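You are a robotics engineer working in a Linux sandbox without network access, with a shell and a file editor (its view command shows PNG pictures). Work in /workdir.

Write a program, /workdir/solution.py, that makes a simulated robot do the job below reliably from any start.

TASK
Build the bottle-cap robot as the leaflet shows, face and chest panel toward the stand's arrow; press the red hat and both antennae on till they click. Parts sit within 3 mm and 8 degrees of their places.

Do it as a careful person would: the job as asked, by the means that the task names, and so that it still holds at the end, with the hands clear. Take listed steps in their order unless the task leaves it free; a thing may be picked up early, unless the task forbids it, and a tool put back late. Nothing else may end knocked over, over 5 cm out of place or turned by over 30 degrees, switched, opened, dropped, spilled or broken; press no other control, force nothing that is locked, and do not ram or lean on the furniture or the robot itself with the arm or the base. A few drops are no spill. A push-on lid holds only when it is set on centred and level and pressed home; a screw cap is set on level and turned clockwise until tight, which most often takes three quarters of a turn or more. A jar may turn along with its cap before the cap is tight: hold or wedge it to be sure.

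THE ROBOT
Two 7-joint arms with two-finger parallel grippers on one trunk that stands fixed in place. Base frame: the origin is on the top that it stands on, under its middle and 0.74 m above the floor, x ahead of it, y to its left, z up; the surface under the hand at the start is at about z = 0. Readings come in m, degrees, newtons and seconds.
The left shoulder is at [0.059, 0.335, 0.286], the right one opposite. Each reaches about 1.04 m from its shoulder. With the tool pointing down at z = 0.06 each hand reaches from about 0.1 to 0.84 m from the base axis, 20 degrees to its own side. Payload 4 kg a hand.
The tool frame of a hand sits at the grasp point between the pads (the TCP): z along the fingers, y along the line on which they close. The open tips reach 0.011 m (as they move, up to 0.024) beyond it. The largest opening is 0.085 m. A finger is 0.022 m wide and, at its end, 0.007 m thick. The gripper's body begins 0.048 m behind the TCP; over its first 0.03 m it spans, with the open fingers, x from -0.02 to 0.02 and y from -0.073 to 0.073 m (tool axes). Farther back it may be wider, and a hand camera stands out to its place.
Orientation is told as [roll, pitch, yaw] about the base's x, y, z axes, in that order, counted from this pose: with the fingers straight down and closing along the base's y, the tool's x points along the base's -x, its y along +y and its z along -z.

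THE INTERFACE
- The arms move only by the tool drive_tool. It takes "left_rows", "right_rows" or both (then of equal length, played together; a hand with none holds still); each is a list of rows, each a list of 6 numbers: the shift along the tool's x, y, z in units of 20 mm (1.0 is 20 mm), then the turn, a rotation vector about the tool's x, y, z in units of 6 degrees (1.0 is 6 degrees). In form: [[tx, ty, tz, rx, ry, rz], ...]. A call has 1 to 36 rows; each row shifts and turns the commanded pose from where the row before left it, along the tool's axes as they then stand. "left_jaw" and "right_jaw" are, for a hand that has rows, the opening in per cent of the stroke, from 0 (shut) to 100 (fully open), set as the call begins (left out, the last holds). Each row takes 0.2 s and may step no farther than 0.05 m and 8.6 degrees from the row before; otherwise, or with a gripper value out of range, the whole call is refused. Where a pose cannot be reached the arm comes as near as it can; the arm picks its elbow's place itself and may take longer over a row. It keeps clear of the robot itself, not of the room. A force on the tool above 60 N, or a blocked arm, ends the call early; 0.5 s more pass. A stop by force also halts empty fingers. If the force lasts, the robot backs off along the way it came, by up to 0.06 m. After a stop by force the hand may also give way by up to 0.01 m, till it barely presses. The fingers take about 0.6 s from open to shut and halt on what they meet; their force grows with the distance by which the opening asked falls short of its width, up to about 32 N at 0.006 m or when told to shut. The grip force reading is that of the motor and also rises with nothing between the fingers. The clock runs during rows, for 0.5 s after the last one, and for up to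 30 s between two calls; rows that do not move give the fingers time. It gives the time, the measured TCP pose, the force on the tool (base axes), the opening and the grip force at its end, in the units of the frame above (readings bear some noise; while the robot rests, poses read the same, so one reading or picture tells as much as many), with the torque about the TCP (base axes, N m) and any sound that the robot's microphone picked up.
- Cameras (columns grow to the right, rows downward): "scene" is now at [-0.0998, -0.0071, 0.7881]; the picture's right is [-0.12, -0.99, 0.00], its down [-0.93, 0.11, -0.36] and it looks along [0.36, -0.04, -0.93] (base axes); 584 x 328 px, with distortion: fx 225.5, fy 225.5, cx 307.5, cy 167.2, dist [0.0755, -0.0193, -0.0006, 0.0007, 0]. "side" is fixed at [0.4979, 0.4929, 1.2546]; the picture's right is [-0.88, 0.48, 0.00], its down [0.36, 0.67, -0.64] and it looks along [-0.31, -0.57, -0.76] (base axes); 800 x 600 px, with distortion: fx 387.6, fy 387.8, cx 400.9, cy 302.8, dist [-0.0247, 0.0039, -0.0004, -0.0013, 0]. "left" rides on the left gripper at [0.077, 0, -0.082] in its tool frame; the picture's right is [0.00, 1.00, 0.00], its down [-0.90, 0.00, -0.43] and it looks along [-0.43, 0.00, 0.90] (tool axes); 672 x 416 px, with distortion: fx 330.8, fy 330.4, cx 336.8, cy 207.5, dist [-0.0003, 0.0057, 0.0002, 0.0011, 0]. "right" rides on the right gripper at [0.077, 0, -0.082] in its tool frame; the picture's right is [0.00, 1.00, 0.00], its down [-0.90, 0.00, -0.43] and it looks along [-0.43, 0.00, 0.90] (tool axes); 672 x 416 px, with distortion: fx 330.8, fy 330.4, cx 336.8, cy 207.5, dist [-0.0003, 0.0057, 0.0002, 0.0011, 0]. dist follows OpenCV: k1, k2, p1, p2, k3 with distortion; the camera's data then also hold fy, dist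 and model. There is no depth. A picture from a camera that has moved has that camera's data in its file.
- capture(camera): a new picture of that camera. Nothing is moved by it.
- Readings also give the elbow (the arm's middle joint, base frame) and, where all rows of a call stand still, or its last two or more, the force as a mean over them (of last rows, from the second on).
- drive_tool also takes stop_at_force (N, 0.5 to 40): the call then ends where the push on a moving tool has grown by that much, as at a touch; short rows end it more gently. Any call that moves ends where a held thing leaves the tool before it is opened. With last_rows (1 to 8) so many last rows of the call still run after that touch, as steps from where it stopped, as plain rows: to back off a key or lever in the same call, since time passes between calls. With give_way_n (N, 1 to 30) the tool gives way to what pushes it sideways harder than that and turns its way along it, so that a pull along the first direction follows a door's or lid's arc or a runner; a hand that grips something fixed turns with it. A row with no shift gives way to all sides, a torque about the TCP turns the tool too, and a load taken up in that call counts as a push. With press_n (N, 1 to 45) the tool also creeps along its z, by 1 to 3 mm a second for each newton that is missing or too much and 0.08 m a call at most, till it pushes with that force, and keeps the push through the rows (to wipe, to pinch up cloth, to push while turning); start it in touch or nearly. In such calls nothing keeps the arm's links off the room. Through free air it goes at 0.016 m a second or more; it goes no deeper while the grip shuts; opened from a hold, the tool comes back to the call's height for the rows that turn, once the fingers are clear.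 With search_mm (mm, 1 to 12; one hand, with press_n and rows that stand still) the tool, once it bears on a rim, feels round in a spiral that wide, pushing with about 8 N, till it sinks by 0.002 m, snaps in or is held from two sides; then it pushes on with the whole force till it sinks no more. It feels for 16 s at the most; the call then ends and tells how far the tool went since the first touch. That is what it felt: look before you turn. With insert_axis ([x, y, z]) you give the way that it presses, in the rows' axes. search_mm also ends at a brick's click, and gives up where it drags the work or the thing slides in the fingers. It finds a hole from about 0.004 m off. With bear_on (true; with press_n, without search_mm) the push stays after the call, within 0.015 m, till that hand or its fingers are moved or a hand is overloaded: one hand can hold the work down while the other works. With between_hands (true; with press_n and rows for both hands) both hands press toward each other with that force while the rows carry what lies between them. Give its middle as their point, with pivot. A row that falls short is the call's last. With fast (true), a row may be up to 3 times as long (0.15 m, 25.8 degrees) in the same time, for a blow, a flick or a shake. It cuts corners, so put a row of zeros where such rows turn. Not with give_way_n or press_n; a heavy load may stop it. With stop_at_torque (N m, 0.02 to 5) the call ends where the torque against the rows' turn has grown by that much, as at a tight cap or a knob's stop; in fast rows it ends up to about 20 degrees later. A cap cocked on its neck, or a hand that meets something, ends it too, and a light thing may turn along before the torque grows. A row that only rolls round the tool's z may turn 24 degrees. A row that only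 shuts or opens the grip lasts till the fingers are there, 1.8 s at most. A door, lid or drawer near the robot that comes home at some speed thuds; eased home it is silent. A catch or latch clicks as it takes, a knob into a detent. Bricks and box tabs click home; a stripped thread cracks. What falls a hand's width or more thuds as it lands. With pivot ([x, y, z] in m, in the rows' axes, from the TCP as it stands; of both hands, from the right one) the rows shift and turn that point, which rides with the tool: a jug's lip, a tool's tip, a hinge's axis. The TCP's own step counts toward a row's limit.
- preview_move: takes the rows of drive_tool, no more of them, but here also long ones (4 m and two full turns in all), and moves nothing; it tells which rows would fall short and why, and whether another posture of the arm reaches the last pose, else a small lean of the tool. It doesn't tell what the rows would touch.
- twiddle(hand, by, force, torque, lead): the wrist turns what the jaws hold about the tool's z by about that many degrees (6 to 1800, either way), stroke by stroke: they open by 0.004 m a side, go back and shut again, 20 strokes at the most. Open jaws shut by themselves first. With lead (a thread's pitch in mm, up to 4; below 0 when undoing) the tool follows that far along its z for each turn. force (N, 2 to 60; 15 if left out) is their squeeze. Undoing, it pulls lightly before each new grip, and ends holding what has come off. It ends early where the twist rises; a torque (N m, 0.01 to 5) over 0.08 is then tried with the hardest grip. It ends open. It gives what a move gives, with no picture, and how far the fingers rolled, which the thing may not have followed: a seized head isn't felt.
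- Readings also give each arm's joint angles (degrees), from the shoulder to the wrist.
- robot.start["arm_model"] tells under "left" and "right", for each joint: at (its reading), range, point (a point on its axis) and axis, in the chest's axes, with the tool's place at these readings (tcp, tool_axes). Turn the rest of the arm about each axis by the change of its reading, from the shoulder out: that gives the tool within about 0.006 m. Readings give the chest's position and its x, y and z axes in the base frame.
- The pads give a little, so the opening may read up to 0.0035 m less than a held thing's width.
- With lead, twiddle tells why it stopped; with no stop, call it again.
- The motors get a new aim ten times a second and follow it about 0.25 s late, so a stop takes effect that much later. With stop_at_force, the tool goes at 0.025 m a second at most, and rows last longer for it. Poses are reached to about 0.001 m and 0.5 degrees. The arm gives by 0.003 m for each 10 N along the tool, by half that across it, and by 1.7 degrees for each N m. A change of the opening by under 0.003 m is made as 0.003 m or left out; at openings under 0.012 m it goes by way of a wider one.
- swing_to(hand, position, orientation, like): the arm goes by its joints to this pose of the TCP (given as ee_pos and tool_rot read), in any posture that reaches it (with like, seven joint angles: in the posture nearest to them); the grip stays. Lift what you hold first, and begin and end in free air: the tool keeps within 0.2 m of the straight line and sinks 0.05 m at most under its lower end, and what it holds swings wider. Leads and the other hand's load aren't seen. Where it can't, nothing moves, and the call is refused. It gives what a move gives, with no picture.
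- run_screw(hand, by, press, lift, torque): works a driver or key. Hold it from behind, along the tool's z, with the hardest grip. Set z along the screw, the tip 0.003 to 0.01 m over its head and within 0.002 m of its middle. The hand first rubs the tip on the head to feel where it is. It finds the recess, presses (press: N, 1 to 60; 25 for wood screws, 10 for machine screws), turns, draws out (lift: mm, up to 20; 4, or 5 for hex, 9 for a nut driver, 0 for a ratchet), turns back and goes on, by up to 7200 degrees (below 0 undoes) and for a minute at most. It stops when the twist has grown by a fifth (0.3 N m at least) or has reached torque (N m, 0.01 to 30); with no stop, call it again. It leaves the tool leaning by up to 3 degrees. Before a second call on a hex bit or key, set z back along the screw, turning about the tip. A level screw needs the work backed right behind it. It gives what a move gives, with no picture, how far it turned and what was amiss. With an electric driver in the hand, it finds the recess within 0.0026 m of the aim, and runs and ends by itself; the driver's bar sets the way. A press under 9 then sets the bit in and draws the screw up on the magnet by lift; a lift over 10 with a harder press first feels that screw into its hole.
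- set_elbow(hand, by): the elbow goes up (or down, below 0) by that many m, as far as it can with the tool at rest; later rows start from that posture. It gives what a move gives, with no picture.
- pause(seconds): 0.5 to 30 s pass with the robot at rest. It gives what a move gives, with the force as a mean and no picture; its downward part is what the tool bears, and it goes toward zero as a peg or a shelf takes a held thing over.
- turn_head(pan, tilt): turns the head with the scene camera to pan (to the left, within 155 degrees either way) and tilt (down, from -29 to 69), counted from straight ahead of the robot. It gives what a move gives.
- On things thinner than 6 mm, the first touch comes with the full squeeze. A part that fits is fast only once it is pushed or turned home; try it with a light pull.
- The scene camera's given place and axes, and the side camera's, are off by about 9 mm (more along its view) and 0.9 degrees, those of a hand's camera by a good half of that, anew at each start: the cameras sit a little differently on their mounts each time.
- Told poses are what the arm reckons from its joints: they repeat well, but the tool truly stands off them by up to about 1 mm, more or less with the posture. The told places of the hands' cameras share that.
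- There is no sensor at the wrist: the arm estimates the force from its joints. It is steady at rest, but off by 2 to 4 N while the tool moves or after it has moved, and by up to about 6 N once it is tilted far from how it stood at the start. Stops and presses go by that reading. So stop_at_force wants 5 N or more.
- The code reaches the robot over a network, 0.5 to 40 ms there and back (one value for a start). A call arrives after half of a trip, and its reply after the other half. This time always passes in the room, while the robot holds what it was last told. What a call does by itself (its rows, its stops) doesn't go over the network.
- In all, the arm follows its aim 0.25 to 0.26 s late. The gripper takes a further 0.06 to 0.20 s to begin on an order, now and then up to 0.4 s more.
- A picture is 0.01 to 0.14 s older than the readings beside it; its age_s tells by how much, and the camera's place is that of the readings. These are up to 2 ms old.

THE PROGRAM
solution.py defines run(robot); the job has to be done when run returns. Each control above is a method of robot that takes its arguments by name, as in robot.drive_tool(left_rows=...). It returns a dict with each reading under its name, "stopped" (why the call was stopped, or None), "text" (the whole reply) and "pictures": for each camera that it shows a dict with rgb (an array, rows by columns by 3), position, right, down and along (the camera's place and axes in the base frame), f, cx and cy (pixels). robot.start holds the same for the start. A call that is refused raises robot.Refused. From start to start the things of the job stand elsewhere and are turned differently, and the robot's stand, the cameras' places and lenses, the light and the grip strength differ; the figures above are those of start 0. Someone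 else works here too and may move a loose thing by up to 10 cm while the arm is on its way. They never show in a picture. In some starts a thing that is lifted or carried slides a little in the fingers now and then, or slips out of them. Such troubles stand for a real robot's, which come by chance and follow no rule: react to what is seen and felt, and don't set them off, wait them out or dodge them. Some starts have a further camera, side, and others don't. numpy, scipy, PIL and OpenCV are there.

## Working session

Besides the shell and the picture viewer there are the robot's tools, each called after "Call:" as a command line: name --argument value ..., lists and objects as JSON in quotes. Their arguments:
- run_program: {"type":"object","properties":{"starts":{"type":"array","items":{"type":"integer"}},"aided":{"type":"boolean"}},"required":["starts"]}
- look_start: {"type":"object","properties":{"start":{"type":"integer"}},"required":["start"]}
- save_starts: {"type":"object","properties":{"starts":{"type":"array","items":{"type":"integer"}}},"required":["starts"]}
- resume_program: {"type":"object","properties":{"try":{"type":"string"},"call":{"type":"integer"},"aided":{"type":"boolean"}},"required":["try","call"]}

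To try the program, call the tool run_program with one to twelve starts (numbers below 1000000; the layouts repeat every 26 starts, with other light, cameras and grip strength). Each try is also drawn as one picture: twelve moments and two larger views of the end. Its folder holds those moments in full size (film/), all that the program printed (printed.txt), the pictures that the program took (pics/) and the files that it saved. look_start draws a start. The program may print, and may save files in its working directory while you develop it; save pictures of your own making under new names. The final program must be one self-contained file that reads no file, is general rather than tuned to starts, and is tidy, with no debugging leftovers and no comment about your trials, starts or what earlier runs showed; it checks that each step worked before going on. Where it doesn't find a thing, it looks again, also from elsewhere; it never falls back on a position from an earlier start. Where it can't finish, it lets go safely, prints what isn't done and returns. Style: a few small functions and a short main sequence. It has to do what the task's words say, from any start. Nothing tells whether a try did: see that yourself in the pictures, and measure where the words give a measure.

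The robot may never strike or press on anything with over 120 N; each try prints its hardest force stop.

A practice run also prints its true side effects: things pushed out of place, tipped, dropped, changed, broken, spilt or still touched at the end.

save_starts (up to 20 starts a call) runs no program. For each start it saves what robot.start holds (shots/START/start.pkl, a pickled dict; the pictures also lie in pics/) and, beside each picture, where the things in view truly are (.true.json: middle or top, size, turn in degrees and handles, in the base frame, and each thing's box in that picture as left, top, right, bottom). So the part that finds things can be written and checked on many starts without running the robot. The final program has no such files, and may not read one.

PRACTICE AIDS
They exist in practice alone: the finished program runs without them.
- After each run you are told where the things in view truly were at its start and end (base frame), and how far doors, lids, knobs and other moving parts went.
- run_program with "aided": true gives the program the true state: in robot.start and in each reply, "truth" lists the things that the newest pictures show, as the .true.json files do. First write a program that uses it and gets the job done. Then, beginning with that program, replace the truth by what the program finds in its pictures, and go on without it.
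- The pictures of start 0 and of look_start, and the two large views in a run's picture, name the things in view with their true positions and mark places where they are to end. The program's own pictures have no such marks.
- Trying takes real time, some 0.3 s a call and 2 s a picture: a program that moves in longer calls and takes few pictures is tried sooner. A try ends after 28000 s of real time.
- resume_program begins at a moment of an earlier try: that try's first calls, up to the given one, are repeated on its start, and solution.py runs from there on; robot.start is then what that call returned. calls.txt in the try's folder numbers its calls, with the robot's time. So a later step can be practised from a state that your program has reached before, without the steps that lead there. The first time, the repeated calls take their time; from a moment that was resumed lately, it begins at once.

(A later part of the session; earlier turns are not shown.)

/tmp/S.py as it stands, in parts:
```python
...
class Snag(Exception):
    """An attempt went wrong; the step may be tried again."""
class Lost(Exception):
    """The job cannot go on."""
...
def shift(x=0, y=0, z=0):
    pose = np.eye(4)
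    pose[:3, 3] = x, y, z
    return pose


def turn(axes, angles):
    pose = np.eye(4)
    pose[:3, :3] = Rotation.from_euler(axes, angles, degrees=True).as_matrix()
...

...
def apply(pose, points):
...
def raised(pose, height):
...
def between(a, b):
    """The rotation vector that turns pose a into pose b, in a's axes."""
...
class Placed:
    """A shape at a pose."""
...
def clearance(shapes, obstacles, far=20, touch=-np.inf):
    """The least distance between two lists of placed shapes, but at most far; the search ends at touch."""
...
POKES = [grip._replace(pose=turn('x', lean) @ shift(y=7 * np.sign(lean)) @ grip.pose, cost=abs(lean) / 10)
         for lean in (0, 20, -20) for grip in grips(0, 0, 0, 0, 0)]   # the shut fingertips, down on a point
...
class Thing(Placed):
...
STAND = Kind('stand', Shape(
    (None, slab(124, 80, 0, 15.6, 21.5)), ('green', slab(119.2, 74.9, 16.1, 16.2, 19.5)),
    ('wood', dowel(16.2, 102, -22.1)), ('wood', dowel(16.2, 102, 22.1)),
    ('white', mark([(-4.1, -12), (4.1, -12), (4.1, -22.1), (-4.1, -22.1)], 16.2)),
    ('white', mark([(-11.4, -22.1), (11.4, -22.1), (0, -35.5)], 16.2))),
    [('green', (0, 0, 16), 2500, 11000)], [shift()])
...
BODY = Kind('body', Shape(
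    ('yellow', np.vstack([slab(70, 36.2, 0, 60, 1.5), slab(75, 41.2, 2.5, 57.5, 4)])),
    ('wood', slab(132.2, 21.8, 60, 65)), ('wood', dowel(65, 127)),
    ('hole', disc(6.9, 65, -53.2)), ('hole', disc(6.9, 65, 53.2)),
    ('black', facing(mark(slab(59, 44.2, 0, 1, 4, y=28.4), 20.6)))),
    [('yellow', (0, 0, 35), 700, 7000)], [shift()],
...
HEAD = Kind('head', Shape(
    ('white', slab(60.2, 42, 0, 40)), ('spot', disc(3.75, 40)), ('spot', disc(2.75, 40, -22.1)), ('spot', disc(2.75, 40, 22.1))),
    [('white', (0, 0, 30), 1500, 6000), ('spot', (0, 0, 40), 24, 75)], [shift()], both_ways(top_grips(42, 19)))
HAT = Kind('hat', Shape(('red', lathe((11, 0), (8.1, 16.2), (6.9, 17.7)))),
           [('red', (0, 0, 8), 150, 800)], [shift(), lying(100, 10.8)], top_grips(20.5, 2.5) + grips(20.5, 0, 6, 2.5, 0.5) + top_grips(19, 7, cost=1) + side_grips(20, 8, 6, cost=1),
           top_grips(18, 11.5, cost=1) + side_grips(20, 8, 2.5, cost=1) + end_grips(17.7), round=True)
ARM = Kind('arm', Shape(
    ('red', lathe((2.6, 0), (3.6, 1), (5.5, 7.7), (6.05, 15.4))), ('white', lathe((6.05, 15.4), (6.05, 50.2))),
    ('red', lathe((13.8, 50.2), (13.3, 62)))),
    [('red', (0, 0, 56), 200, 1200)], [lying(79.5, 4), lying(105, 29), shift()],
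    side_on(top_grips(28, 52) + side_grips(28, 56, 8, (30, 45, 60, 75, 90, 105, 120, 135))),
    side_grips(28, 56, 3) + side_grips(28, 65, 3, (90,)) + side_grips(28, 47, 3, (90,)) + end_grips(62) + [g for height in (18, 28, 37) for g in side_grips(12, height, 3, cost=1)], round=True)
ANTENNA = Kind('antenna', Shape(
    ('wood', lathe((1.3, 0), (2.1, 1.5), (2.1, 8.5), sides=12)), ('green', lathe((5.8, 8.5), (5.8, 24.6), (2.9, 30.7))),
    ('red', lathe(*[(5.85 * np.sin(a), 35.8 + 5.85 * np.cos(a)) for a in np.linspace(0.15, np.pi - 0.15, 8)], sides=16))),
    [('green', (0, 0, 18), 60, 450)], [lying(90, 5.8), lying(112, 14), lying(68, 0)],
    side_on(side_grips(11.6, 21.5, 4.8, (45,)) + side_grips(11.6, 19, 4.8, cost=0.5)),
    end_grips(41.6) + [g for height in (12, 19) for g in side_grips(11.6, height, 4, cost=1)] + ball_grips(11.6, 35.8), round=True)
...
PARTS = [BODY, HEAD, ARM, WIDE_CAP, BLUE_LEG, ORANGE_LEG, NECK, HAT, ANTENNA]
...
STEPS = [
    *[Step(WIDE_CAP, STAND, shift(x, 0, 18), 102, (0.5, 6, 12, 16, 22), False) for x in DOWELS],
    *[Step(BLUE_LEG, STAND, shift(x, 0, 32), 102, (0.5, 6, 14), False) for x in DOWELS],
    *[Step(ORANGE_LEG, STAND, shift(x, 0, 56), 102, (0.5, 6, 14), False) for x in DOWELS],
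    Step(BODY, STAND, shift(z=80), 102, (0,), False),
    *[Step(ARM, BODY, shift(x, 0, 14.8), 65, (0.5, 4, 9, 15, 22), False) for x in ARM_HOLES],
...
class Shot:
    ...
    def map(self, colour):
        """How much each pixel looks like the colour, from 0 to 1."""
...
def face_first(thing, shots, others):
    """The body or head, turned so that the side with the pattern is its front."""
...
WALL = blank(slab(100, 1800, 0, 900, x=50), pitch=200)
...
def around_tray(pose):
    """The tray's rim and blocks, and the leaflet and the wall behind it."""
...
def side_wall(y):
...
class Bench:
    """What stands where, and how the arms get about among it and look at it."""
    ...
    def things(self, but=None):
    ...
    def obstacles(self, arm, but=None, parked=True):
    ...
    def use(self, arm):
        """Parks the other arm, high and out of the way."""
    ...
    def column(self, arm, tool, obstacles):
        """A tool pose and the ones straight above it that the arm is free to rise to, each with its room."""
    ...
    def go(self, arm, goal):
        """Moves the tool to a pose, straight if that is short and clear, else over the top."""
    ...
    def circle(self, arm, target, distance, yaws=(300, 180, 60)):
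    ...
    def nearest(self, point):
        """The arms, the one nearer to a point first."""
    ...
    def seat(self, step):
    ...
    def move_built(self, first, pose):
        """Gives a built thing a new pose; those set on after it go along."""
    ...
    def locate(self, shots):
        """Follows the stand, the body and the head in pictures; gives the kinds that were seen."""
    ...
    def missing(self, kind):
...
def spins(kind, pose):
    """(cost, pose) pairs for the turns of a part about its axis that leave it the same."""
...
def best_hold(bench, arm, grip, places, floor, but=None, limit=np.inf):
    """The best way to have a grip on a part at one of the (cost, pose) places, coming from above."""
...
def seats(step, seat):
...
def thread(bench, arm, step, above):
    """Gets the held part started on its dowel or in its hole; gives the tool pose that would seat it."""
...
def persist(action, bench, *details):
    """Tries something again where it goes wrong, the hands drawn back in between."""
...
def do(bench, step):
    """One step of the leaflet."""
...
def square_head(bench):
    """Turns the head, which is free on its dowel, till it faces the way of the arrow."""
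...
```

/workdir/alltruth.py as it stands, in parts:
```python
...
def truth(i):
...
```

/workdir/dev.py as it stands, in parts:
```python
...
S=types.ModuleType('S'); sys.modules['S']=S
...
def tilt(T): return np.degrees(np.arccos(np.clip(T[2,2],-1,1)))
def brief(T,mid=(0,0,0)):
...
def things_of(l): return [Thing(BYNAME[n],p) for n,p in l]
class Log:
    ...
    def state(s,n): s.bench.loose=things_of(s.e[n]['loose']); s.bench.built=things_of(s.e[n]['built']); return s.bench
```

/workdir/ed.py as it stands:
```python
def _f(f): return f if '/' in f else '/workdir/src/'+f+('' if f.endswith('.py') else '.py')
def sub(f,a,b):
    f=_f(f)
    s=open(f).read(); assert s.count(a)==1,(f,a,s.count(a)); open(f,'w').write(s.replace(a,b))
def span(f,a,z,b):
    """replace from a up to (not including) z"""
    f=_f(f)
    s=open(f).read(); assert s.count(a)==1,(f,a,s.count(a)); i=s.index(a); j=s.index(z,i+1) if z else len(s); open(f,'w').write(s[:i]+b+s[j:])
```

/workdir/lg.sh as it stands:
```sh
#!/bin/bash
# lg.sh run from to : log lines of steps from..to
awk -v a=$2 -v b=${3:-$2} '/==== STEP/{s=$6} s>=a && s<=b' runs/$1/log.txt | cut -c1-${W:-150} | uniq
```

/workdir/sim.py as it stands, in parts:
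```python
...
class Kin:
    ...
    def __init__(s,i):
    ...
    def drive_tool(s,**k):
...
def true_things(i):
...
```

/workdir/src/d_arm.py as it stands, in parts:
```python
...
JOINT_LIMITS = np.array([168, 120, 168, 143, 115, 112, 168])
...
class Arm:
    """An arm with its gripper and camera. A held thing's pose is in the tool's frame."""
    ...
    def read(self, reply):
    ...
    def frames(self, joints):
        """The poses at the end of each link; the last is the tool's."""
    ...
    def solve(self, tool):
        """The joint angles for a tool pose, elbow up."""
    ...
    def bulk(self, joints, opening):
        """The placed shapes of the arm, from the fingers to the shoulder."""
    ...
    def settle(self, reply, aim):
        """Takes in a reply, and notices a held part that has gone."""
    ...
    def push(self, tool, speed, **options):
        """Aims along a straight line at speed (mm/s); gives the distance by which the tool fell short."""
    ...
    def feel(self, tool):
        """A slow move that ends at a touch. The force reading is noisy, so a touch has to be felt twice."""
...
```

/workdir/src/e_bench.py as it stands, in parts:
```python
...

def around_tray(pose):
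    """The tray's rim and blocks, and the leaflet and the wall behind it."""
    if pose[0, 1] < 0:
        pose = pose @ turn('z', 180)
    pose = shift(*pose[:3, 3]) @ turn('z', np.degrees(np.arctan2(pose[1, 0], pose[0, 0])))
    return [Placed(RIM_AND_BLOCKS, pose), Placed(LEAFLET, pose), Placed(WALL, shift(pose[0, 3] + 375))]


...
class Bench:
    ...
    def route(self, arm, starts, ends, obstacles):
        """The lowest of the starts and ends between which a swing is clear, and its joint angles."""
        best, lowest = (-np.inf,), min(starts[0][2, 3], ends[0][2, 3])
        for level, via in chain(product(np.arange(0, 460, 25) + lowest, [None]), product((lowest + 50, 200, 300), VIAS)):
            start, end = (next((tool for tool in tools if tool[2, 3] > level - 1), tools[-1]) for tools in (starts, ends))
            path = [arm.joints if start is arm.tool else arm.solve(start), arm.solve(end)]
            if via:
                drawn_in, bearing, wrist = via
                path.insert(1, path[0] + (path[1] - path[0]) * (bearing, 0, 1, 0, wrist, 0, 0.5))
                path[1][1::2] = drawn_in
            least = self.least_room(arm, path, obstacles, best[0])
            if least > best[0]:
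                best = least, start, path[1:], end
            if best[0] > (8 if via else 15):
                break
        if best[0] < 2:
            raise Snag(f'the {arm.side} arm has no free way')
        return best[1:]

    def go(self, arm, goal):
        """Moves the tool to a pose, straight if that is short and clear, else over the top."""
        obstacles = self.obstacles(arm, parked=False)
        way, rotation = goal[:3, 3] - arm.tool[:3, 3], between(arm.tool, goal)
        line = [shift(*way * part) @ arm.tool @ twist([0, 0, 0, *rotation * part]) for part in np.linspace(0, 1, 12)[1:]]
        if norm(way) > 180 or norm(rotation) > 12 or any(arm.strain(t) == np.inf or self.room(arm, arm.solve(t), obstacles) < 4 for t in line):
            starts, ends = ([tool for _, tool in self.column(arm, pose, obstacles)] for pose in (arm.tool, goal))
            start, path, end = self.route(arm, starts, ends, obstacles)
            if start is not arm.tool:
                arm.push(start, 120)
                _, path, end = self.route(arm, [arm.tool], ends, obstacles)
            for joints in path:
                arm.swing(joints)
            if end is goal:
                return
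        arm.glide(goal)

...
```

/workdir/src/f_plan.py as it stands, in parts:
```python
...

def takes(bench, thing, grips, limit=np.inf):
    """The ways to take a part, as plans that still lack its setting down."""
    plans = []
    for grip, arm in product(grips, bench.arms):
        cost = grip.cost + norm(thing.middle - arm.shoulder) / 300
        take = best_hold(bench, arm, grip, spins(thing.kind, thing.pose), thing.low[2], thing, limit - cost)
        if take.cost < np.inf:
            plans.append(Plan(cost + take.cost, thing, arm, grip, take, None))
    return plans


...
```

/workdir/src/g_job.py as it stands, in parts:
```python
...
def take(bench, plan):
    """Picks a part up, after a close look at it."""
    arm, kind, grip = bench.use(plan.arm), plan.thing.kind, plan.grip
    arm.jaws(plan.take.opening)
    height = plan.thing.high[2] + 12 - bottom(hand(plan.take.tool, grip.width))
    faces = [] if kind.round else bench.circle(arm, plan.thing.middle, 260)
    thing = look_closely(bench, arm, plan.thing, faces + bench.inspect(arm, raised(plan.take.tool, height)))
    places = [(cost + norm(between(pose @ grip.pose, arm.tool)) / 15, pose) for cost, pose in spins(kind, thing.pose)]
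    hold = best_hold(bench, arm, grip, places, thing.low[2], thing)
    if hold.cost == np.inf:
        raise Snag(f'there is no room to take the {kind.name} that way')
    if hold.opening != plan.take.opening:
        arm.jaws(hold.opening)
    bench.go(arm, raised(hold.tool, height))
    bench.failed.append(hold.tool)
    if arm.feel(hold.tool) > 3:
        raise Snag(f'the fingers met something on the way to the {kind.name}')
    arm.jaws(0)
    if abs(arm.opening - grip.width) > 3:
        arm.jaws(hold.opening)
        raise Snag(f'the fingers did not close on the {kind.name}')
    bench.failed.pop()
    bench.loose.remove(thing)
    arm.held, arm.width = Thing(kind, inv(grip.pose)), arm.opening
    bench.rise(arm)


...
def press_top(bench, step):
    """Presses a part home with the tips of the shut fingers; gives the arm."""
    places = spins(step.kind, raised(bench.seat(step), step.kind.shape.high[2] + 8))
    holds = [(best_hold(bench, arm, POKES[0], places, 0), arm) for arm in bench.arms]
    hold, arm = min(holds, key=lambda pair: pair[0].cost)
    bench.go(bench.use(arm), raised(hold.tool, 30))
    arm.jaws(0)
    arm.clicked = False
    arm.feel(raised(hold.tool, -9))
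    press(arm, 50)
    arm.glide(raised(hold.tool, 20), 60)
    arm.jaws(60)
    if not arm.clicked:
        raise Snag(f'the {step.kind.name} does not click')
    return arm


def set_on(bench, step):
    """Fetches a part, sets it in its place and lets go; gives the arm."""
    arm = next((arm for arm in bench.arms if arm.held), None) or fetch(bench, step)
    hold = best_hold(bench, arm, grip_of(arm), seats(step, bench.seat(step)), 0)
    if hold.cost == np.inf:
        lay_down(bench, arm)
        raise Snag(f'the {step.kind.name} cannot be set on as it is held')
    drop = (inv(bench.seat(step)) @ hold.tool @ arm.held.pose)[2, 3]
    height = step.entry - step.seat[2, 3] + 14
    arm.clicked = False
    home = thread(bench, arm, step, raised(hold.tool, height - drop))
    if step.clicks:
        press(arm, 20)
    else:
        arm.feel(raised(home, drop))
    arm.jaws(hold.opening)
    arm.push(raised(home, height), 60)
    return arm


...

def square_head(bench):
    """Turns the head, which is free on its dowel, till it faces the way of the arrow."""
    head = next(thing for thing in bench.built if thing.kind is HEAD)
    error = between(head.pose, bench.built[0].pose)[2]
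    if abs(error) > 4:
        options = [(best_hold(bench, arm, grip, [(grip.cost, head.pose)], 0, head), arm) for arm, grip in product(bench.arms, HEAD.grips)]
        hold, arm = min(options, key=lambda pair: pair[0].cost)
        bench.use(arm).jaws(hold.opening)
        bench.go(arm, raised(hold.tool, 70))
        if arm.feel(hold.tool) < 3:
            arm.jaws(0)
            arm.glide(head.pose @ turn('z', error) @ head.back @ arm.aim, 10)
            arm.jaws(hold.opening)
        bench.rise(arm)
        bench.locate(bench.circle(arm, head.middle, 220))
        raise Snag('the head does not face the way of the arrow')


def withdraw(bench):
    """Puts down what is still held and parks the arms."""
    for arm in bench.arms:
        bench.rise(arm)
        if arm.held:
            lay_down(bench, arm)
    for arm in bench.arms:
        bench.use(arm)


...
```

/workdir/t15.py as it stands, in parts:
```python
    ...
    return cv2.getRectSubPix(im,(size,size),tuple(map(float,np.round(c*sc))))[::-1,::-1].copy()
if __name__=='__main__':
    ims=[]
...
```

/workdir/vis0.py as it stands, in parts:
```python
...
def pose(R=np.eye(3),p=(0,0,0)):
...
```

```bash
cd /workdir; grep -v '^       ' runs/014_start6/log.txt | cut -c1-150 | uniq | head -90
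```

```text
[3 805s #0] ==== STEP 13 antenna
[3 805s #0] TAKE antenna right cost 9.4 [ 190.5 -575.7   11.7] yaw -135.7 tilt 90.3 tilt 30/30 w 11.6 open 19.6
[16 834s #3] review [0, 1, 2] antenna missing [] tray [ 286.7 -481.1    0. ] yaw -96.6
[16 834s #3] SNAG the antenna is not where it was
[26 850s #6] review [3, 4, 5] None missing [] tray [ 287.8 -480.9   -0.6] yaw -96.5
[26 850s #6] TAKE antenna right cost 6.3 [ 258.1 -597.6    7.7] yaw -130.3 tilt 89.4 tilt 44/45 w 11.6 open 25.6
[37 872s #9] review [6, 7, 8] antenna missing [] tray [ 287.6 -480.5    1.2] yaw -96.5
[39 875s #9]   push short 0.3 [ 0.1 -0.1  0.2] z 31.9 load -0.1 open 26.0
[41 877s #9] taken, opening 11.6
[52 894s #12] locate [9, 10, 11] ['stand', 'body', 'head']
[52 894s #12] held moved [-0.2  0.1 -0. ] [-0.1  0.4  0.1] 0.81/46 0.83/46 0.87/46
[55 898s #12]   push short 0.5 [ 0.2 -0.1 -0.4] z 221.1 load -0.6 open 11.6
[56 898s #12]   push short 0.6 [ 0.2 -0.3  0.4] z 219.9 load 1.0 open 11.6
[57 899s #12]   push short 2.0 [ 0.4 -0.2  2. ] z 219.5 load 5.0 open 11.6
[58 900s #12]     drive_tool ['heard: snap'] None
[58 900s #12]   push short 2.7 [ 0.4 -0.   2.7] z 218.2 load 8.0 open 11.6
[59 901s #12] pressed True [ 329.6 -197.1  218.5]
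[66 907s #14] locate [12, 13] ['stand', 'body', 'head']
[66 907s #14] in place True [12, 13] [-0.4 -0.   0.3] [-0.1  0.1 -1.8] 0.88/70 0.79/70
[66 907s #14] ==== STEP 14 antenna
[76 932s #17] review [14, 15, 16] antenna missing [] tray [ 287.5 -479.9   -0.5] yaw -96.6
[76 932s #17] DRAG antenna [ 194.1 -468.2    8.9] yaw -73.7 tilt 90.3 11.465759186338959 (array([  1.24, -18.28,   0.  ]),)
[79 942s #17]     drive_tool [] stopped in row 8 (right hand): the force on the tool changed by as much as was asked; the commanded pose now lies on t
[79 942s #17]   push short 5.9 [-0.6  0.1  5.9] z 39.5 load 1.8 open 0.0
[80 943s #17]     drive_tool [] stopped in row 2 (right hand): the force on the tool changed by as much as was asked; the commanded pose now lies on t
[80 943s #17]   push short 6.0 [-0.2  0.   6. ] z 39.6 load 1.6 open 0.0
[81 946s #17]   push short 0.7 [-0.5  0.1 -0.4] z 37.2 load 0.7 open 0.0
[82 947s #17] TAKE antenna right cost 11.4 [ 197.2 -485.9    8.9] yaw -73.7 tilt 90.3 tilt 30/30 w 11.6 open 15.6
[92 961s #20] review [17, 18, 19] antenna missing [] tray [ 287.5 -479.9   -0.5] yaw -96.6
[95 965s #20]   push short 0.8 [ 0.5 -0.3  0.5] z 33.0 load 1.7 open 19.9
[97 968s #20] taken, opening 11.2
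[97 968s #20] LAY DOWN
[100 972s #20]   push short 0.3 [ 0.  -0.3  0.2] z 32.1 load 3.4 open 11.2
[102 975s #20] TAKE antenna right cost 5.8 [ 304.  -512.2   10.5] yaw -96.5 tilt 90.2 tilt 15/75 w 11.6 open 25.6
[112 984s #23] review [20, 21, 22] antenna missing [] tray [ 287.5 -479.9   -0.5] yaw -96.6
[114 986s #23]   push short 0.3 [-0.2  0.1  0.1] z 33.0 load -0.7 open 26.0
[116 989s #23] taken, opening 11.6
[131 1010s #26] locate [23, 24, 25] ['stand', 'body', 'head']
[131 1010s #26] held moved [0.1 0.1 0.1] [ 0.  -0.9  0.1] 0.86/45 0.84/45 0.83/45
[134 1013s #26]   push short 0.2 [-0.2 -0.1 -0.1] z 214.3 load 0.8 open 11.6
[135 1014s #26]   push short 0.9 [-0.2  0.   0.8] z 213.2 load 3.2 open 11.6
[136 1015s #26]   push short 2.3 [-0.2 -0.2  2.3] z 212.7 load 8.1 open 11.6
[137 1016s #26]   push short 4.0 [-0.1 -0.3  4. ] z 212.4 load 11.7 open 11.6
[138 1017s #26]   push short 5.6 [-0.  -0.1  5.6] z 212.0 load 16.6 open 11.6
[139 1018s #26]   push short 7.4 [-0.4 -0.3  7.4] z 211.8 load 22.3 open 11.6
[140 1019s #26] pressed False [ 252.6 -161.2  212.8]
[149 1027s #28] locate [26, 27] ['stand', 'body', 'head']
[149 1027s #28] in place True [26, 27] [0.1 0.1 1.3] [-0.3 -0.  -0.5] 0.87/63 0.85/73
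[150 1029s #28] SNAG the right arm has no free way
[151 1030s #28] SNAG the right arm has no free way
[152 1030s #28] SNAG the right arm has no free way
[152 1030s #28] END cpu 26 pictures 28
```

```bash
cd /workdir && cat > t25.py <<'EOF'
from dev import *
L=Log('014_start6'); b=L.state(27); b.ceiling=14; b.wall=side_wall(450)
for c in (148,149,150,151):
  for a in b.arms: a.read(L.trace[c][2])
  arm=b.arms[0]; obs=b.obstacles(arm,parked=False)
  print(L.trace[c][0],arm.joints,arm.tool[:3,3],arm.opening,[round(float(x),1) for x,_ in b.column(arm,arm.tool,obs)])
  for i,s in enumerate(arm.bulk(arm.joints,arm.opening)[:-1]):
        for ob in obs:
            d=clearance([s],[ob],16)
            if d<14: print('   ',i,getattr(getattr(ob,'kind',None),'name',obs.index(ob)-len(obs)),round(d,1))
step=STEPS[-1]; places = spins(step.kind, raised(b.seat(step), step.kind.shape.high[2] + 8))
for arm in b.arms:
    h=best_hold(b,arm,POKES[0],places,0); print(arm.side,h.cost,arm.solve(h.tool),[round(float(x),1) for x,_ in b.column(arm,raised(h.tool,30),b.obstacles(arm))])
EOF
python3 t25.py
```

```text
Traceback (most recent call last):
  File "/workdir/t25.py", line 4, in <module>
    for a in b.arms: a.read(L.trace[c][2])
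                     ~~~~~~^^^^^^^^^^^^^^^
  File "/tmp/S.py", line 654, in read
    self.tool = shift(*1000 * np.array(reply[self.side + '_ee_pos'])) @ turn('xyz', reply[self.side + '_tool_rot']) @ DOWN
                                       ~~~~~^^^^^^^^^^^^^^^^^^^^^^^
KeyError: 'right_ee_pos'
```

```bash
cd /workdir && sed -i 's/(148,149,150,151)/(147,149,150,151)/' t25.py && python3 t25.py
```

```text
pause [  96.6   50.8   11.9  106.    27.4   92.5 -160. ] [ 221.1 -138.2  191.1] 25.6 [10.3, 11.9, 14.8, 16.0, 16.0, 16.0, 16.0, 16.0, 16.0]
    0 head 9.4
    3 -7 -5.0
drive_tool [ 100.    41.7   17.   105.6   28.7   99.9 -153.1] [ 220.9 -138.2  266.4] 25.6 [16.0, 16.0, 16.0, 16.0]
    3 -7 -10.7
drive_tool [ 100.3   38.2   17.4  104.7   30.   103.6 -151. ] [ 221.  -138.1  296.6] 25.6 [16.0, 16.0]
    3 -7 -5.1
drive_tool [ 100.5   36.5   17.6  104.1   30.6  105.5 -149.9] [ 220.9 -138.4  311.6] 25.6 [16.0]
    3 -7 -2.8
right 0.001931709401342203 [  36.86   -4.18   -0.    119.22    0.39   65.08 -141.59] [16.0, 16.0, 16.0, 16.0, 16.0, 16.0, 16.0, 16.0, 16.0, 16.0, 16.0, 16.0]
left 0.00017379099005967964 [68.17 34.49  0.   66.55 -0.03 78.58 81.4 ] [16.0, 16.0, 16.0, 16.0, 16.0, 16.0, 16.0, 16.0, 16.0, 16.0]
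```

```bash
cd /workdir && for r in 1 2; do ./lg.sh 012_start$r 11 14 | grep -E 'STEP|  head|pressed|TAKE|SNAG|held moved' | cut -c1-130; done
```

```text
[530 822s #116] ==== STEP 11 head
[530 822s #116] TAKE head right cost 1.5 [ 382.1 -500.3   22.8] yaw -90.3 tilt 0.4 tilt 0/0 w 42.0 open 56.0
       head [ 382.4 -498.7   25.6] yaw -90.4 tilt 0.1 sup 0.79/1158
[566 894s #125] held moved [-0.6  0.3 -0.3] [0.  0.2 0.4] 0.65/199 0.66/199 0.64/199
[577 907s #127] ==== STEP 12 hat
[577 907s #127] TAKE hat left cost 3.9 [ 163.1 -438.5    6.5] yaw 8.6 tilt 0.0 tilt 15/15 w 20.5 open 34.5
       head [ 340.7 -162.4  158.3] yaw -167.7 tilt 0.2 0.65/186 0.65/179 0.88/97
[605 946s #132] held moved [-0.1  0.  -0. ] [ 0.  -0.2  0. ] 0.96/40 0.97/35 0.97/35
[617 958s #132] pressed True [ 339.8 -161.2  227.5]
       head [ 340.9 -162.8  158.3] yaw -167.9 tilt 0.3 0.78/120 0.63/182
[624 964s #134] ==== STEP 13 antenna
[624 964s #134] TAKE antenna right cost 8.8 [ 321.9 -387.3    8.3] yaw 5.6 tilt 89.6 tilt 15/15 w 11.6 open 25.6
[647 1005s #137] TAKE antenna right cost 6.4 [ 354.9 -444.8   12.1] yaw -89.8 tilt 90.0 tilt 45/45 w 11.6 open 25.6
       head [ 341.9 -163.3  157.2] yaw -168.3 tilt 0.2 0.70/172 0.63/161 0.69/183
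[673 1046s #143] held moved [0.2 0.3 0.4] [-0.   0.2  0. ] 0.84/44 0.83/44 0.82/44
[683 1056s #143] pressed True [ 380.4 -170.2  220.3]
       head [ 339.2 -163.9  157.2] yaw -176.4 tilt 0.1 0.60/172 0.61/179
[690 1062s #145] ==== STEP 14 antenna
[690 1062s #145] TAKE antenna right cost 9.7 [ 179.5 -397.7    7.5] yaw -174.9 tilt 90.8 tilt 29/30 w 11.6 open 25.6
[711 1097s #148] TAKE antenna right cost 5.9 [ 383.8 -514.9   12.8] yaw -90.2 tilt 90.1 tilt 45/45 w 11.6 open 25.6
       head [ 335.9 -161.1  156.9] yaw -176.5 tilt 0.2 0.67/211 0.48/202 0.60/217
[740 1133s #154] held moved [-0.1  0.2  0.5] [-0.   0.2  0. ] 0.74/44 0.82/44 0.80/44
[749 1142s #154] pressed False [ 295.2 -152.9  220. ]
       head [ 337.7 -162.4  156.7] yaw 174.3 tilt 0.3 0.50/204 0.59/212
[765 1165s #156] pressed True [ 316.6 -159.9  252.8]
       head [ 340.6 -164.9  157.5] yaw 174.6 tilt 0.4 0.57/163 0.59/147
       head [ 339.4 -163.5  155.5] yaw -170.5 tilt 0.4 0.44/167 0.45/165 0.61/106
[789 1211s #161] SNAG the head does not face the way of the arrow
[479 726s #107] ==== STEP 11 head
[479 726s #107] TAKE head right cost 1.5 [ 381.2 -502.1   22. ] yaw -90.1 tilt 0.1 tilt 0/0 w 42.0 open 56.0
       head [ 382.4 -499.6   24.4] yaw -90.2 tilt 0.4 sup 0.82/1177
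[515 799s #116] held moved [-0.3  0.3 -0.3] [0.1 0.5 0.1] 0.68/207 0.71/207 0.70/207
[526 811s #118] ==== STEP 12 hat
[526 811s #118] TAKE hat right cost 1.9 [ 286.8 -542.5   12.4] yaw 13.0 tilt 0.1 tilt 0/0 w 20.5 open 34.5
       head [ 350.1 -182.2  158.1] yaw 166.1 tilt 0.3 0.68/199 0.66/236 0.67/119
[551 839s #124] held moved [-0.5  0.3 -0.2] [ 0.  -0.3  0. ] 0.99/39 0.99/39 0.99/39
[561 849s #124] pressed False [ 350.7 -182.3  226.2]
       head [ 350.6 -182.6  158.1] yaw 166.2 tilt 0.3 0.59/156 0.64/198
[577 870s #126] pressed True [ 350.7 -181.7  239.1]
       head [ 349.1 -182.5  158.2] yaw 166.0 tilt 0.0 0.67/177 0.70/169
[584 876s #128] ==== STEP 13 antenna
[584 876s #128] TAKE antenna right cost 8.9 [ 183.3 -469.9    7.4] yaw -143.8 tilt 90.9 tilt 46/45 w 11.6 open 25.6
       head [ 350.2 -181.6  158.1] yaw 165.9 tilt 0.1 0.58/155 0.75/188 0.61/95
[613 920s #134] held moved [-0.3  0.4 -0.6] [0.1 0.1 0.1] 0.77/44 0.75/44 0.67/44
[621 928s #134] pressed True [ 385.8 -200.9  220.7]
       head [ 348.7 -181.2  158.1] yaw 157.6 tilt 0.0 0.61/123 0.53/145
[628 934s #136] ==== STEP 14 antenna
[628 934s #136] TAKE antenna right cost 7.6 [ 320.8 -360.2   11.6] yaw 101.7 tilt 90.8 tilt 1/90 w 11.6 open 25.6
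[639 955s #139] SNAG the antenna is not where it was
[649 974s #142] TAKE antenna right cost 6.2 [ 356.2 -447.3    7.9] yaw 101.8 tilt 90.6 tilt 16/75 w 11.6 open 25.6
       head [ 348.  -180.6  157.7] yaw 157.5 tilt 0.2 0.51/188 0.75/170 0.76/53
[677 1024s #148] held moved [ 0.   0.3 -0.1] [ 0.  -0.4  0.1] 0.83/48 0.79/48 0.83/48
[683 1029s #148] pressed True [ 314.2 -155.6  213. ]
       head [ 349.4 -181.   157.5] yaw 156.9 tilt 0.4 0.68/91 0.46/186
       head [ 350.2 -181.2  155.4] yaw 165.3 tilt 0.3 0.51/165 0.63/168 0.67/112
[712 1083s #153] SNAG the head does not face the way of the arrow
```

```bash
cd /workdir && python3 - <<'EOF'
from ed import *
span('e_bench',"VIAS = ","\n\n\ndef around_tray","""# Postures to swing by: three joint angles, and how far the shoulder, the forearm and the hand have turned.
VIAS = [(*posture, bearing, roll, 0.5) for posture, bearing, roll in product([(10, 95, 70), (-5, 115, 50), (20, 65, 80), (0, 95, 20)], (0.5, 0, 1), (0.5, 0, 1))]
VIAS += list(np.random.default_rng(0).uniform((-30, 50, 15, -0.3, -0.2, 0), (45, 130, 100, 1.3, 1.2, 1), (100, 6)))""")
sub('e_bench',"""            if via:
                drawn_in, bearing, wrist = via
                path.insert(1, path[0] + (path[1] - path[0]) * (bearing, 0, 1, 0, wrist, 0, 0.5))
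                path[1][1::2] = drawn_in
""","""            if via is not None:
                path.insert(1, path[0] + (path[1] - path[0]) * (via[3], 0, 1, 0, via[4], 0, via[5]))
                path[1][1::2] = via[:3]
                if arm.frames(path[1])[-1][2, 3] < 200 or (abs(path[1]) > JOINT_LIMITS).any():
                    continue
""")
sub('e_bench',"if best[0] > (8 if via else 15):","if best[0] > (15 if via is None else 8):")
sub('e_bench',"""        obstacles = self.obstacles(arm, parked=False)
        way,""","""        forearm = arm.bulk(arm.joints, 0)[3:4]
        obstacles = [o for o in self.obstacles(arm, parked=False) if o not in self.trunk or clearance(forearm, [o]) > 8]
        way,""")
sub('e_bench',"""        \"\"\"Moves the tool to a pose, straight if that is short and clear, else over the top.\"\"\"""","""        \"\"\"Moves the tool to a pose, straight if that is short and clear, else over the top.

        Close to the trunk, the arm keeps clear of it by itself.
        \"\"\"""")
sub('f_plan',"""def takes(bench""","""def best_arm(bench, options, places, but=None):
    \"\"\"The arm that best has one of the grips at one of the places, and its hold.\"\"\"
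    holds = [(best_hold(bench, arm, grip, [(cost + grip.cost, pose) for cost, pose in places], 0, but), arm)
             for arm, grip in product(bench.arms, options)]
    hold, arm = min(holds, key=lambda pair: pair[0].cost)
    if hold.cost == np.inf:
        raise Lost('neither hand can get at the head')
    return arm, hold


def takes(bench""")
sub('g_job',"""    holds = [(best_hold(bench, arm, POKES[0], places, 0), arm) for arm in bench.arms]
    hold, arm = min(holds, key=lambda pair: pair[0].cost)
""","""    arm, hold = best_arm(bench, POKES, places)
""")
span('g_job',"def square_head(bench):","def withdraw","""def square_head(bench):
    \"\"\"Looks whether the head, which is free on its dowel, faces the way of the arrow, and turns it if not.\"\"\"
    index = [thing.kind for thing in bench.built].index(HEAD)
    shots = bench.circle(bench.nearest(bench.built[index].middle)[0], bench.built[index].middle, 220)
    bench.locate(shots)
    head = bench.built[index]
    error = between(face_first(head, shots, bench.things(head)).pose, bench.built[0].pose)[2]
    if abs(error) > 4:
        arm, hold = best_arm(bench, HEAD.grips, [(0, head.pose)], head)
        bench.use(arm).jaws(hold.opening)
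        bench.go(arm, raised(hold.tool, 70))
        if arm.feel(hold.tool) < 3:
            arm.jaws(0)
            bench.move_built(index, head.pose @ turn('z', np.clip(error, -45, 45)))
            arm.push(bench.built[index].pose @ head.back @ arm.aim, 10)
            arm.jaws(hold.opening)
        raise Snag('the head does not face the way of the arrow')


""")
sub('g_job',"""    home = thread(bench, arm, step, raised(hold.tool, height - drop))
""","""    bench.failed.append(hold.tool)
    home = thread(bench, arm, step, raised(hold.tool, height - drop))
    bench.failed.pop()
""")
EOF
cat > t26.py <<'EOF'
"""whole job, kinematics only: t26.py layout[:seed] ..."""
from sim import *
import multiprocessing as mp, traceback
def job(spec):
    i,seed=(list(map(int,spec.split(':')))+[0])[:2]; rng=np.random.default_rng(seed); out=[]
    K=Kin(i); b=Bench(K); th=true_things(i); tr=[t for t in truth(i) if t['name']=='beige parts tray']
    if not tr or not [t for t in th if t.kind is STAND]: return spec+' no tray'
    b.built=[t for t in th if t.kind is STAND]; b.loose=[t for t in th if t.kind is not STAND]; b.ceiling=14
    b.scenery=around_tray(shift(*1000*np.array(tr[0]['centre'][:2]))@turn('z',tr[0]['yaw']))
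    b.wall=side_wall(max([450]+[t.middle[1]+190 for t in b.loose]))
    def drop(kind):
        for _ in range(500):
            rest=kind.rests[0]; t=Thing(kind,b.scenery[0].pose@shift(rng.uniform(-145,145),rng.uniform(-100,100),4.2)@turn('z',rng.uniform(0,360))@shift(*-apply(rest,kind.shape.middle)[:2])@rest)
            if clearance([t],b.things())>0 and abs(apply(inv(b.scenery[0].pose),t.middle)[:2]/(149,104)).max()<1: b.loose.append(t); return
    if seed: b.loose=[t for t in b.loose if t.kind not in (ANTENNA,HAT) and not (t.kind is ARM and t.pose[2,2]<.9)]
    for k in PARTS:
        for _ in range(b.missing(k)): drop(k)
    S.Arm.look=lambda s:None; S.Bench.locate=lambda s,sh:[STAND,BODY,HEAD]; S.measure_held=lambda *a:None; S.in_place=lambda *a:True
    S.look_closely=lambda b,a,t,s:t; S.face_first=lambda t,*a:t
    S.press=lambda arm,f:setattr(arm,'clicked',f>30)
    def jaws(s,o):
        if o: s.held=None
        s.settle(K.drive_tool(**{s.side+'_rows':[],s.side+'_jaw':(o or getattr(s,'w',0))/.85}),s.aim)
    S.Arm.jaws=jaws
    if not hasattr(S,'take0'): S.take0,S.drag0,S.lay0=S.take,S.drag,S.lay_down
    def take(b,plan): plan.arm.w=plan.grip.width; S.take0(b,plan); plan.arm.w=0
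    S.take=take
    S.drag=lambda b,*t:(out.append('%d drag'%len(b.built)),S.drag0(b,*t)); S.lay_down=lambda b,*t:(out.append('%d lay'%len(b.built)),S.lay0(b,*t))
    def init(e,*a): out.append('%d SNAG %s'%(len(b.built),a[0])); Exception.__init__(e,*a)
    S.Snag.__init__=init
    t0=time.time()
    try:
        for step in STEPS: S.do(b,step)
        k=[t.kind for t in b.built].index(HEAD); b.move_built(k,b.built[k].pose@turn('z',10))
        S.Snag.__init__=lambda e,*a:Exception.__init__(e,*a) if 'face' in a[0] else init(e,*a)
        S.persist(S.square_head,b); S.persist(S.withdraw,b)
    except S.Lost as e:
        out.append('%d LOST %s'%(len(b.built),e)); pickle.dump(dict(i=i,loose=[(t.kind.name,t.pose) for t in b.loose],built=[(t.kind.name,t.pose) for t in b.built],tray=b.scenery[0].pose,wall=b.wall.pose,r=K.r),open('/tmp/lost_%s.pkl'%spec,'wb'))
    except Exception: out.append(traceback.format_exc())
    import itertools
    return '%s t=%.0f cpu=%.0f '%(spec,K.t,time.time()-t0)+'; '.join(k+(' x%d'%n if n>1 else '') for k,g in itertools.groupby(out) for n in [len(list(g))])
if __name__=='__main__':
    with mp.Pool(int(os.environ.get('J',4)),maxtasksperchild=1) as p:
        for r in p.imap(job,sys.argv[1:]): print(r,flush=True)
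EOF
nproc; export OMP_NUM_THREADS=1 OPENBLAS_NUM_THREADS=1; time python3 t26.py $(seq 0 25)
```

```text
2
0 no tray
1 no tray
2 no tray
3 no tray
4 no tray
5 no tray
6 t=641 cpu=21 
7 no tray
8 t=751 cpu=47 9 lay; 14 lay
9 t=553 cpu=111 13 lay x6; 13 LOST the antenna does not come to lie well
10 t=536 cpu=129 13 lay x6; 13 LOST the antenna does not come to lie well
11 no tray
12 t=67 cpu=13 2 drag; 2 LOST the wide cap lies where the fingers cannot get at it
13 no tray
14 no tray
15 no tray
16 no tray
17 no tray
18 no tray
19 no tray
20 no tray
21 t=658 cpu=19 
22 no tray
23 t=649 cpu=22 14 lay
24 no tray
25 t=691 cpu=27 13 lay/tmp/S.py:898: UserWarning: Gimbal lock detected. Setting third angle to zero since it is not possible to uniquely determine all angles.
  self.go(self.use(arm), tool)
/tmp/S.py:708: UserWarning: Gimbal lock detected. Setting third angle to zero since it is not possible to uniquely determine all angles.
  reply = self.robot.swing_to(hand=self.side, position=(tool[:3, 3] / 1000).tolist(), like=joints.tolist(),
/tmp/S.py:724: UserWarning: Gimbal lock detected. Setting third angle to zero since it is not possible to uniquely determine all angles.
  self.settle(self.robot.drive_tool(**{self.side + '_rows': rows}, **options), tool)
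/workdir/t26.py:23: UserWarning: Gimbal lock detected. Setting third angle to zero since it is not possible to uniquely determine all angles.
  s.settle(K.drive_tool(**{s.side+'_rows':[],s.side+'_jaw':(o or getattr(s,'w',0))/.85}),s.aim)
/tmp/S.py:898: UserWarning: Gimbal lock detected. Setting third angle to zero since it is not possible to uniquely determine all angles.
  self.go(self.use(arm), tool)
/tmp/S.py:708: UserWarning: Gimbal lock detected. Setting third angle to zero since it is not possible to uniquely determine all angles.
  reply = self.robot.swing_to(hand=self.side, position=(tool[:3, 3] / 1000).tolist(), like=joints.tolist(),
/tmp/S.py:724: UserWarning: Gimbal lock detected. Setting third angle to zero since it is not possible to uniquely determine all angles.
  self.settle(self.robot.drive_tool(**{self.side + '_rows': rows}, **options), tool)
/workdir/t26.py:23: UserWarning: Gimbal lock detected. Setting third angle to zero since it is not possible to uniquely determine all angles.
  s.settle(K.drive_tool(**{s.side+'_rows':[],s.side+'_jaw':(o or getattr(s,'w',0))/.85}),s.aim)
/tmp/S.py:898: UserWarning: Gimbal lock detected. Setting third angle to zero since it is not possible to uniquely determine all angles.
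  self.go(self.use(arm), tool)
/tmp/S.py:708: UserWarning: Gimbal lock detected. Setting third angle to zero since it is not possible to uniquely determine all angles.
  reply = self.robot.swing_to(hand=self.side, position=(tool[:3, 3] / 1000).tolist(), like=joints.tolist(),
/tmp/S.py:724: UserWarning: Gimbal lock detected. Setting third angle to zero since it is not possible to uniquely determine all angles.
  self.settle(self.robot.drive_tool(**{self.side + '_rows': rows}, **options), tool)
/workdir/t26.py:23: UserWarning: Gimbal lock detected. Setting third angle to zero since it is not possible to uniquely determine all angles.
  s.settle(K.drive_tool(**{s.side+'_rows':[],s.side+'_jaw':(o or getattr(s,'w',0))/.85}),s.aim)

real	2m10.029s
user	3m59.480s
sys	0m0.586s
```

```bash
cd /workdir && python3 - <<'EOF'
from ed import *
f='/workdir/t26.py'
sub(f,"tr=[t for t in truth(i) if t['name']=='beige parts tray']","tr=[t for t in th if t.kind is BODY]")
sub(f,"around_tray(shift(*1000*np.array(tr[0]['centre'][:2]))@turn('z',tr[0]['yaw']))","around_tray(tr[0].pose@shift(61.5,-49,-tr[0].pose[2,3]))")
sub(f,"    for k in PARTS:\n","    for k in (ARM,HAT,ANTENNA):\n")
sub(f,"for step in STEPS: S.do(b,step)","""for step in STEPS:
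            if any(t.kind is step.kind for t in b.loose) and not b.missing(step.kind): S.do(b,step)
            else: b.built.append(Thing(step.kind,b.seat(step)))""")
sub(f,"import multiprocessing as mp, traceback","import multiprocessing as mp, traceback, warnings; warnings.simplefilter('ignore')")
sub(f,"os.environ.get('J',4)","os.environ.get('J',2)")
EOF
export OMP_NUM_THREADS=1 OPENBLAS_NUM_THREADS=1; time python3 t26.py $(seq 0 25)
```

```text
0 t=736 cpu=17 14 lay
1 t=737 cpu=28 9 lay; 13 lay; 14 lay
2 t=720 cpu=10 9 lay
3 t=716 cpu=26 9 lay; 14 lay
4 t=713 cpu=17 13 lay
5 t=752 cpu=32 13 lay; 14 drag
6 t=641 cpu=10 
7 t=765 cpu=71 9 lay; 13 lay; 14 lay x6; 14 LOST the antenna does not come to lie well
8 t=753 cpu=20 9 lay; 14 lay
9 t=553 cpu=69 13 lay x6; 13 LOST the antenna does not come to lie well
10 t=536 cpu=84 13 lay x6; 13 LOST the antenna does not come to lie well
11 t=321 cpu=25 9 SNAG the right arm has no free way x8; 9 LOST the right arm has no free way
12 t=469 cpu=6 9 lay
13 t=637 cpu=90 9 lay; 13 lay x6; 13 LOST the antenna does not come to lie well
14 t=729 cpu=24 9 lay; 14 drag; 14 lay
15 t=826 cpu=30 9 lay; 14 drag; 14 lay
16 t=743 cpu=22 14 drag; 14 lay
17 t=697 cpu=10 14 lay
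18 t=719 cpu=16 9 lay; 14 lay
19 t=697 cpu=17 14 lay
20 t=666 cpu=9 
21 t=653 cpu=9 
22 t=657 cpu=20 
23 t=649 cpu=10 14 lay
24 t=719 cpu=17 14 lay
25 t=691 cpu=14 13 lay
real	5m54.292s
user	11m38.894s
sys	0m0.740s
```

```bash
cd /workdir && cat > t27.py <<'EOF'
from sim import *
def load(spec):
    d=pickle.load(open('/tmp/lost_%s.pkl'%spec,'rb')); K=Kin(d['i']); b=Bench(K); b.loose=things_of(d['loose']); b.built=things_of(d['built']); b.scenery=around_tray(d['tray']); b.wall=Placed(WALL,d['wall']); b.ceiling=14
    for a in b.arms: a.read(d['r'])
    return b
if __name__=='__main__':
  for spec in sys.argv[1:]:
    b=load(spec); step=STEPS[len(b.built)-1]; places=seats(step,b.seat(step))
    print(spec,step.kind.name,'seat',brief(b.seat(step)),'stand',brief(b.built[0].pose),'tray',brief(b.scenery[0].pose))
    for g in step.kind.grips:
        hs=[best_hold(b,a,g,places,0) for a in b.arms]
        if min(h.cost for h in hs)<np.inf: print('   grip tilt %.0f cam %.2f cost %.1f'%(180-tilt(g.pose),g.pose[2,0],g.cost),'put',['%.1f'%h.cost for h in hs],[a.solve(h.tool).round() if h.tool is not None else None for a,h in zip(b.arms,hs)])
EOF
python3 t27.py 7 9 10 13 11
```

```text
7 antenna seat [279.7  61.4 188.7] yaw 146.0 tilt 0.0 stand [298.   49.    0.2] yaw 146.0 tilt 0.0 tray [ 286.9 -286.9    0. ] yaw -93.0 tilt 0.0
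   grip tilt 45 cam 0.71 cost 4.0 put ['1.7', 'inf'] [array([  88.,   39.,   -0.,   85.,   37.,   86., -134.]), None]
   grip tilt 45 cam -0.71 cost 0.8 put ['2.5', 'inf'] [array([88., 39., -0., 85., 37., 86., 46.]), None]
   grip tilt 45 cam 0.71 cost 4.5 put ['2.8', 'inf'] [array([  88.,   39.,   -0.,   85.,   37.,   85., -135.]), None]
   grip tilt 45 cam -0.71 cost 1.3 put ['3.6', 'inf'] [array([88., 39., -0., 85., 37., 85., 45.]), None]
9 antenna seat [ 264.7 -181.6  188.7] yaw 23.0 tilt 0.0 stand [ 285.  -173.     0.2] yaw 23.0 tilt 0.0 tray [ 285.9 -471.9    0. ] yaw -93.0 tilt 0.0
10 antenna seat [ 235.2 -221.6  188.7] yaw 20.0 tilt 0.0 stand [ 256.  -214.     0.2] yaw 20.0 tilt 0.0 tray [ 290.9 -485.9    0. ] yaw -93.0 tilt 0.0
13 antenna seat [192.1  53.2 188.7] yaw -19.0 tilt 0.0 stand [213.   46.    0.2] yaw -19.0 tilt 0.0 tray [ 283.  -264.5    0. ] yaw -90.0 tilt 0.0
11 arm seat [260.4 -35.6  95. ] yaw -59.0 tilt 0.0 stand [233.   10.    0.2] yaw -59.0 tilt 0.0 tray [ 283.  -264.5    0. ] yaw -90.0 tilt 0.0
   grip tilt 0 cam 0.00 cost 0.0 put ['0.4', '0.4'] [array([  56.,   16.,   -0.,  114.,   -0.,   49., -115.]), array([ 61.,  23.,   0., 104.,  -0.,  53.,  -2.])]
   grip tilt 0 cam 0.00 cost 0.0 put ['0.4', '0.4'] [array([ 56.,  16.,  -0., 114.,   0.,  49.,  80.]), array([ 61.,  23.,   0., 104.,   0.,  53., 148.])]
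   grip tilt 15 cam 0.26 cost 4.1 put ['0.6', '0.5'] [array([ 54.,   8.,  -0., 128.,  -4.,  29.,  10.]), array([ 62.,  15.,   0., 119.,   1.,  31.,  -4.])]
   grip tilt 15 cam -0.26 cost 1.0 put ['0.7', '0.7'] [array([ 59.,  26.,  -0., 101.,   5.,  67.,  14.]), array([61., 33.,  0., 88., -1., 74., -2.])]
   grip tilt 25 cam 0.42 cost 5.2 put ['0.6', '0.6'] [array([  69.,   30.,   -0.,   99.,   15.,   73., -150.]), array([  71.,   37.,    0.,   84.,   13.,   81., -152.])]
   grip tilt 25 cam -0.42 cost 1.7 put ['1.0', '1.0'] [array([69., 30., -0., 99., 15., 73., 30.]), array([68., 39.,  0., 80.,  9., 84., 18.])]
   grip tilt 35 cam 0.57 cost 5.8 put ['0.8', '0.8'] [array([ 38.,  35.,  -0.,  94., -20.,  81., 152.]), array([  78.,   41.,    0.,   82.,   22.,   85., -147.])]
   grip tilt 35 cam -0.57 cost 2.4 put ['1.4', '1.4'] [array([ 38.,  35.,  -0.,  94., -20.,  81., -28.]), array([78., 41.,  0., 82., 22., 85., 33.])]
   grip tilt 30 cam 0.50 cost 4.2 put ['1.1', '1.7'] [array([ 28.,  19.,  -0., 125., -43.,  47., 126.]), array([ 48.,  41.,   0.,  80., -16.,  85., 151.])]
   grip tilt 30 cam -0.50 cost 0.8 put ['1.6', '1.7'] [array([ 28.,  19.,  -0., 125., -43.,  47., -54.]), array([61., 47.,  0., 71., -1., 93., -1.])]
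   grip tilt 45 cam 0.71 cost 4.0 put ['1.2', '2.1'] [array([ 16.,  27.,  -0., 126., -55.,  57., 149.]), array([ 40.,  47.,   0.,  78., -27.,  92., 148.])]
   grip tilt 45 cam -0.71 cost 0.8 put ['2.0', '2.9'] [array([ 16.,  27.,  -0., 126., -55.,  57., -31.]), array([ 40.,  47.,   0.,  78., -27.,  92., -32.])]
   grip tilt 60 cam 0.87 cost 3.4 put ['1.7', '2.0'] [array([  8.,  39.,  -0., 125., -60.,  67., 164.]), array([ 22.,  41.,   0., 110., -57.,  74., 152.])]
   grip tilt 60 cam -0.87 cost 1.2 put ['2.2', '3.0'] [array([  8.,  39.,  -0., 125., -60.,  67., -16.]), array([ 22.,  41.,   0., 110., -57.,  74., -28.])]
   grip tilt 75 cam 0.97 cost 0.5 put ['inf', '2.1'] [None, array([ 18.,  52.,   0., 107., -61.,  85., 161.])]
   grip tilt 75 cam -0.97 cost 1.5 put ['3.2', '2.8'] [array([ -2.,  49.,  -0., 136., -73.,  74.,   5.]), array([ 18.,  52.,   0., 107., -61.,  85., -19.])]
   grip tilt 90 cam -1.00 cost 1.8 put ['3.0', '2.9'] [array([ -4.,  65.,  -0., 132., -71.,  84.,  16.]), array([ 17.,  64.,   0., 104., -64.,  96., -11.])]
```

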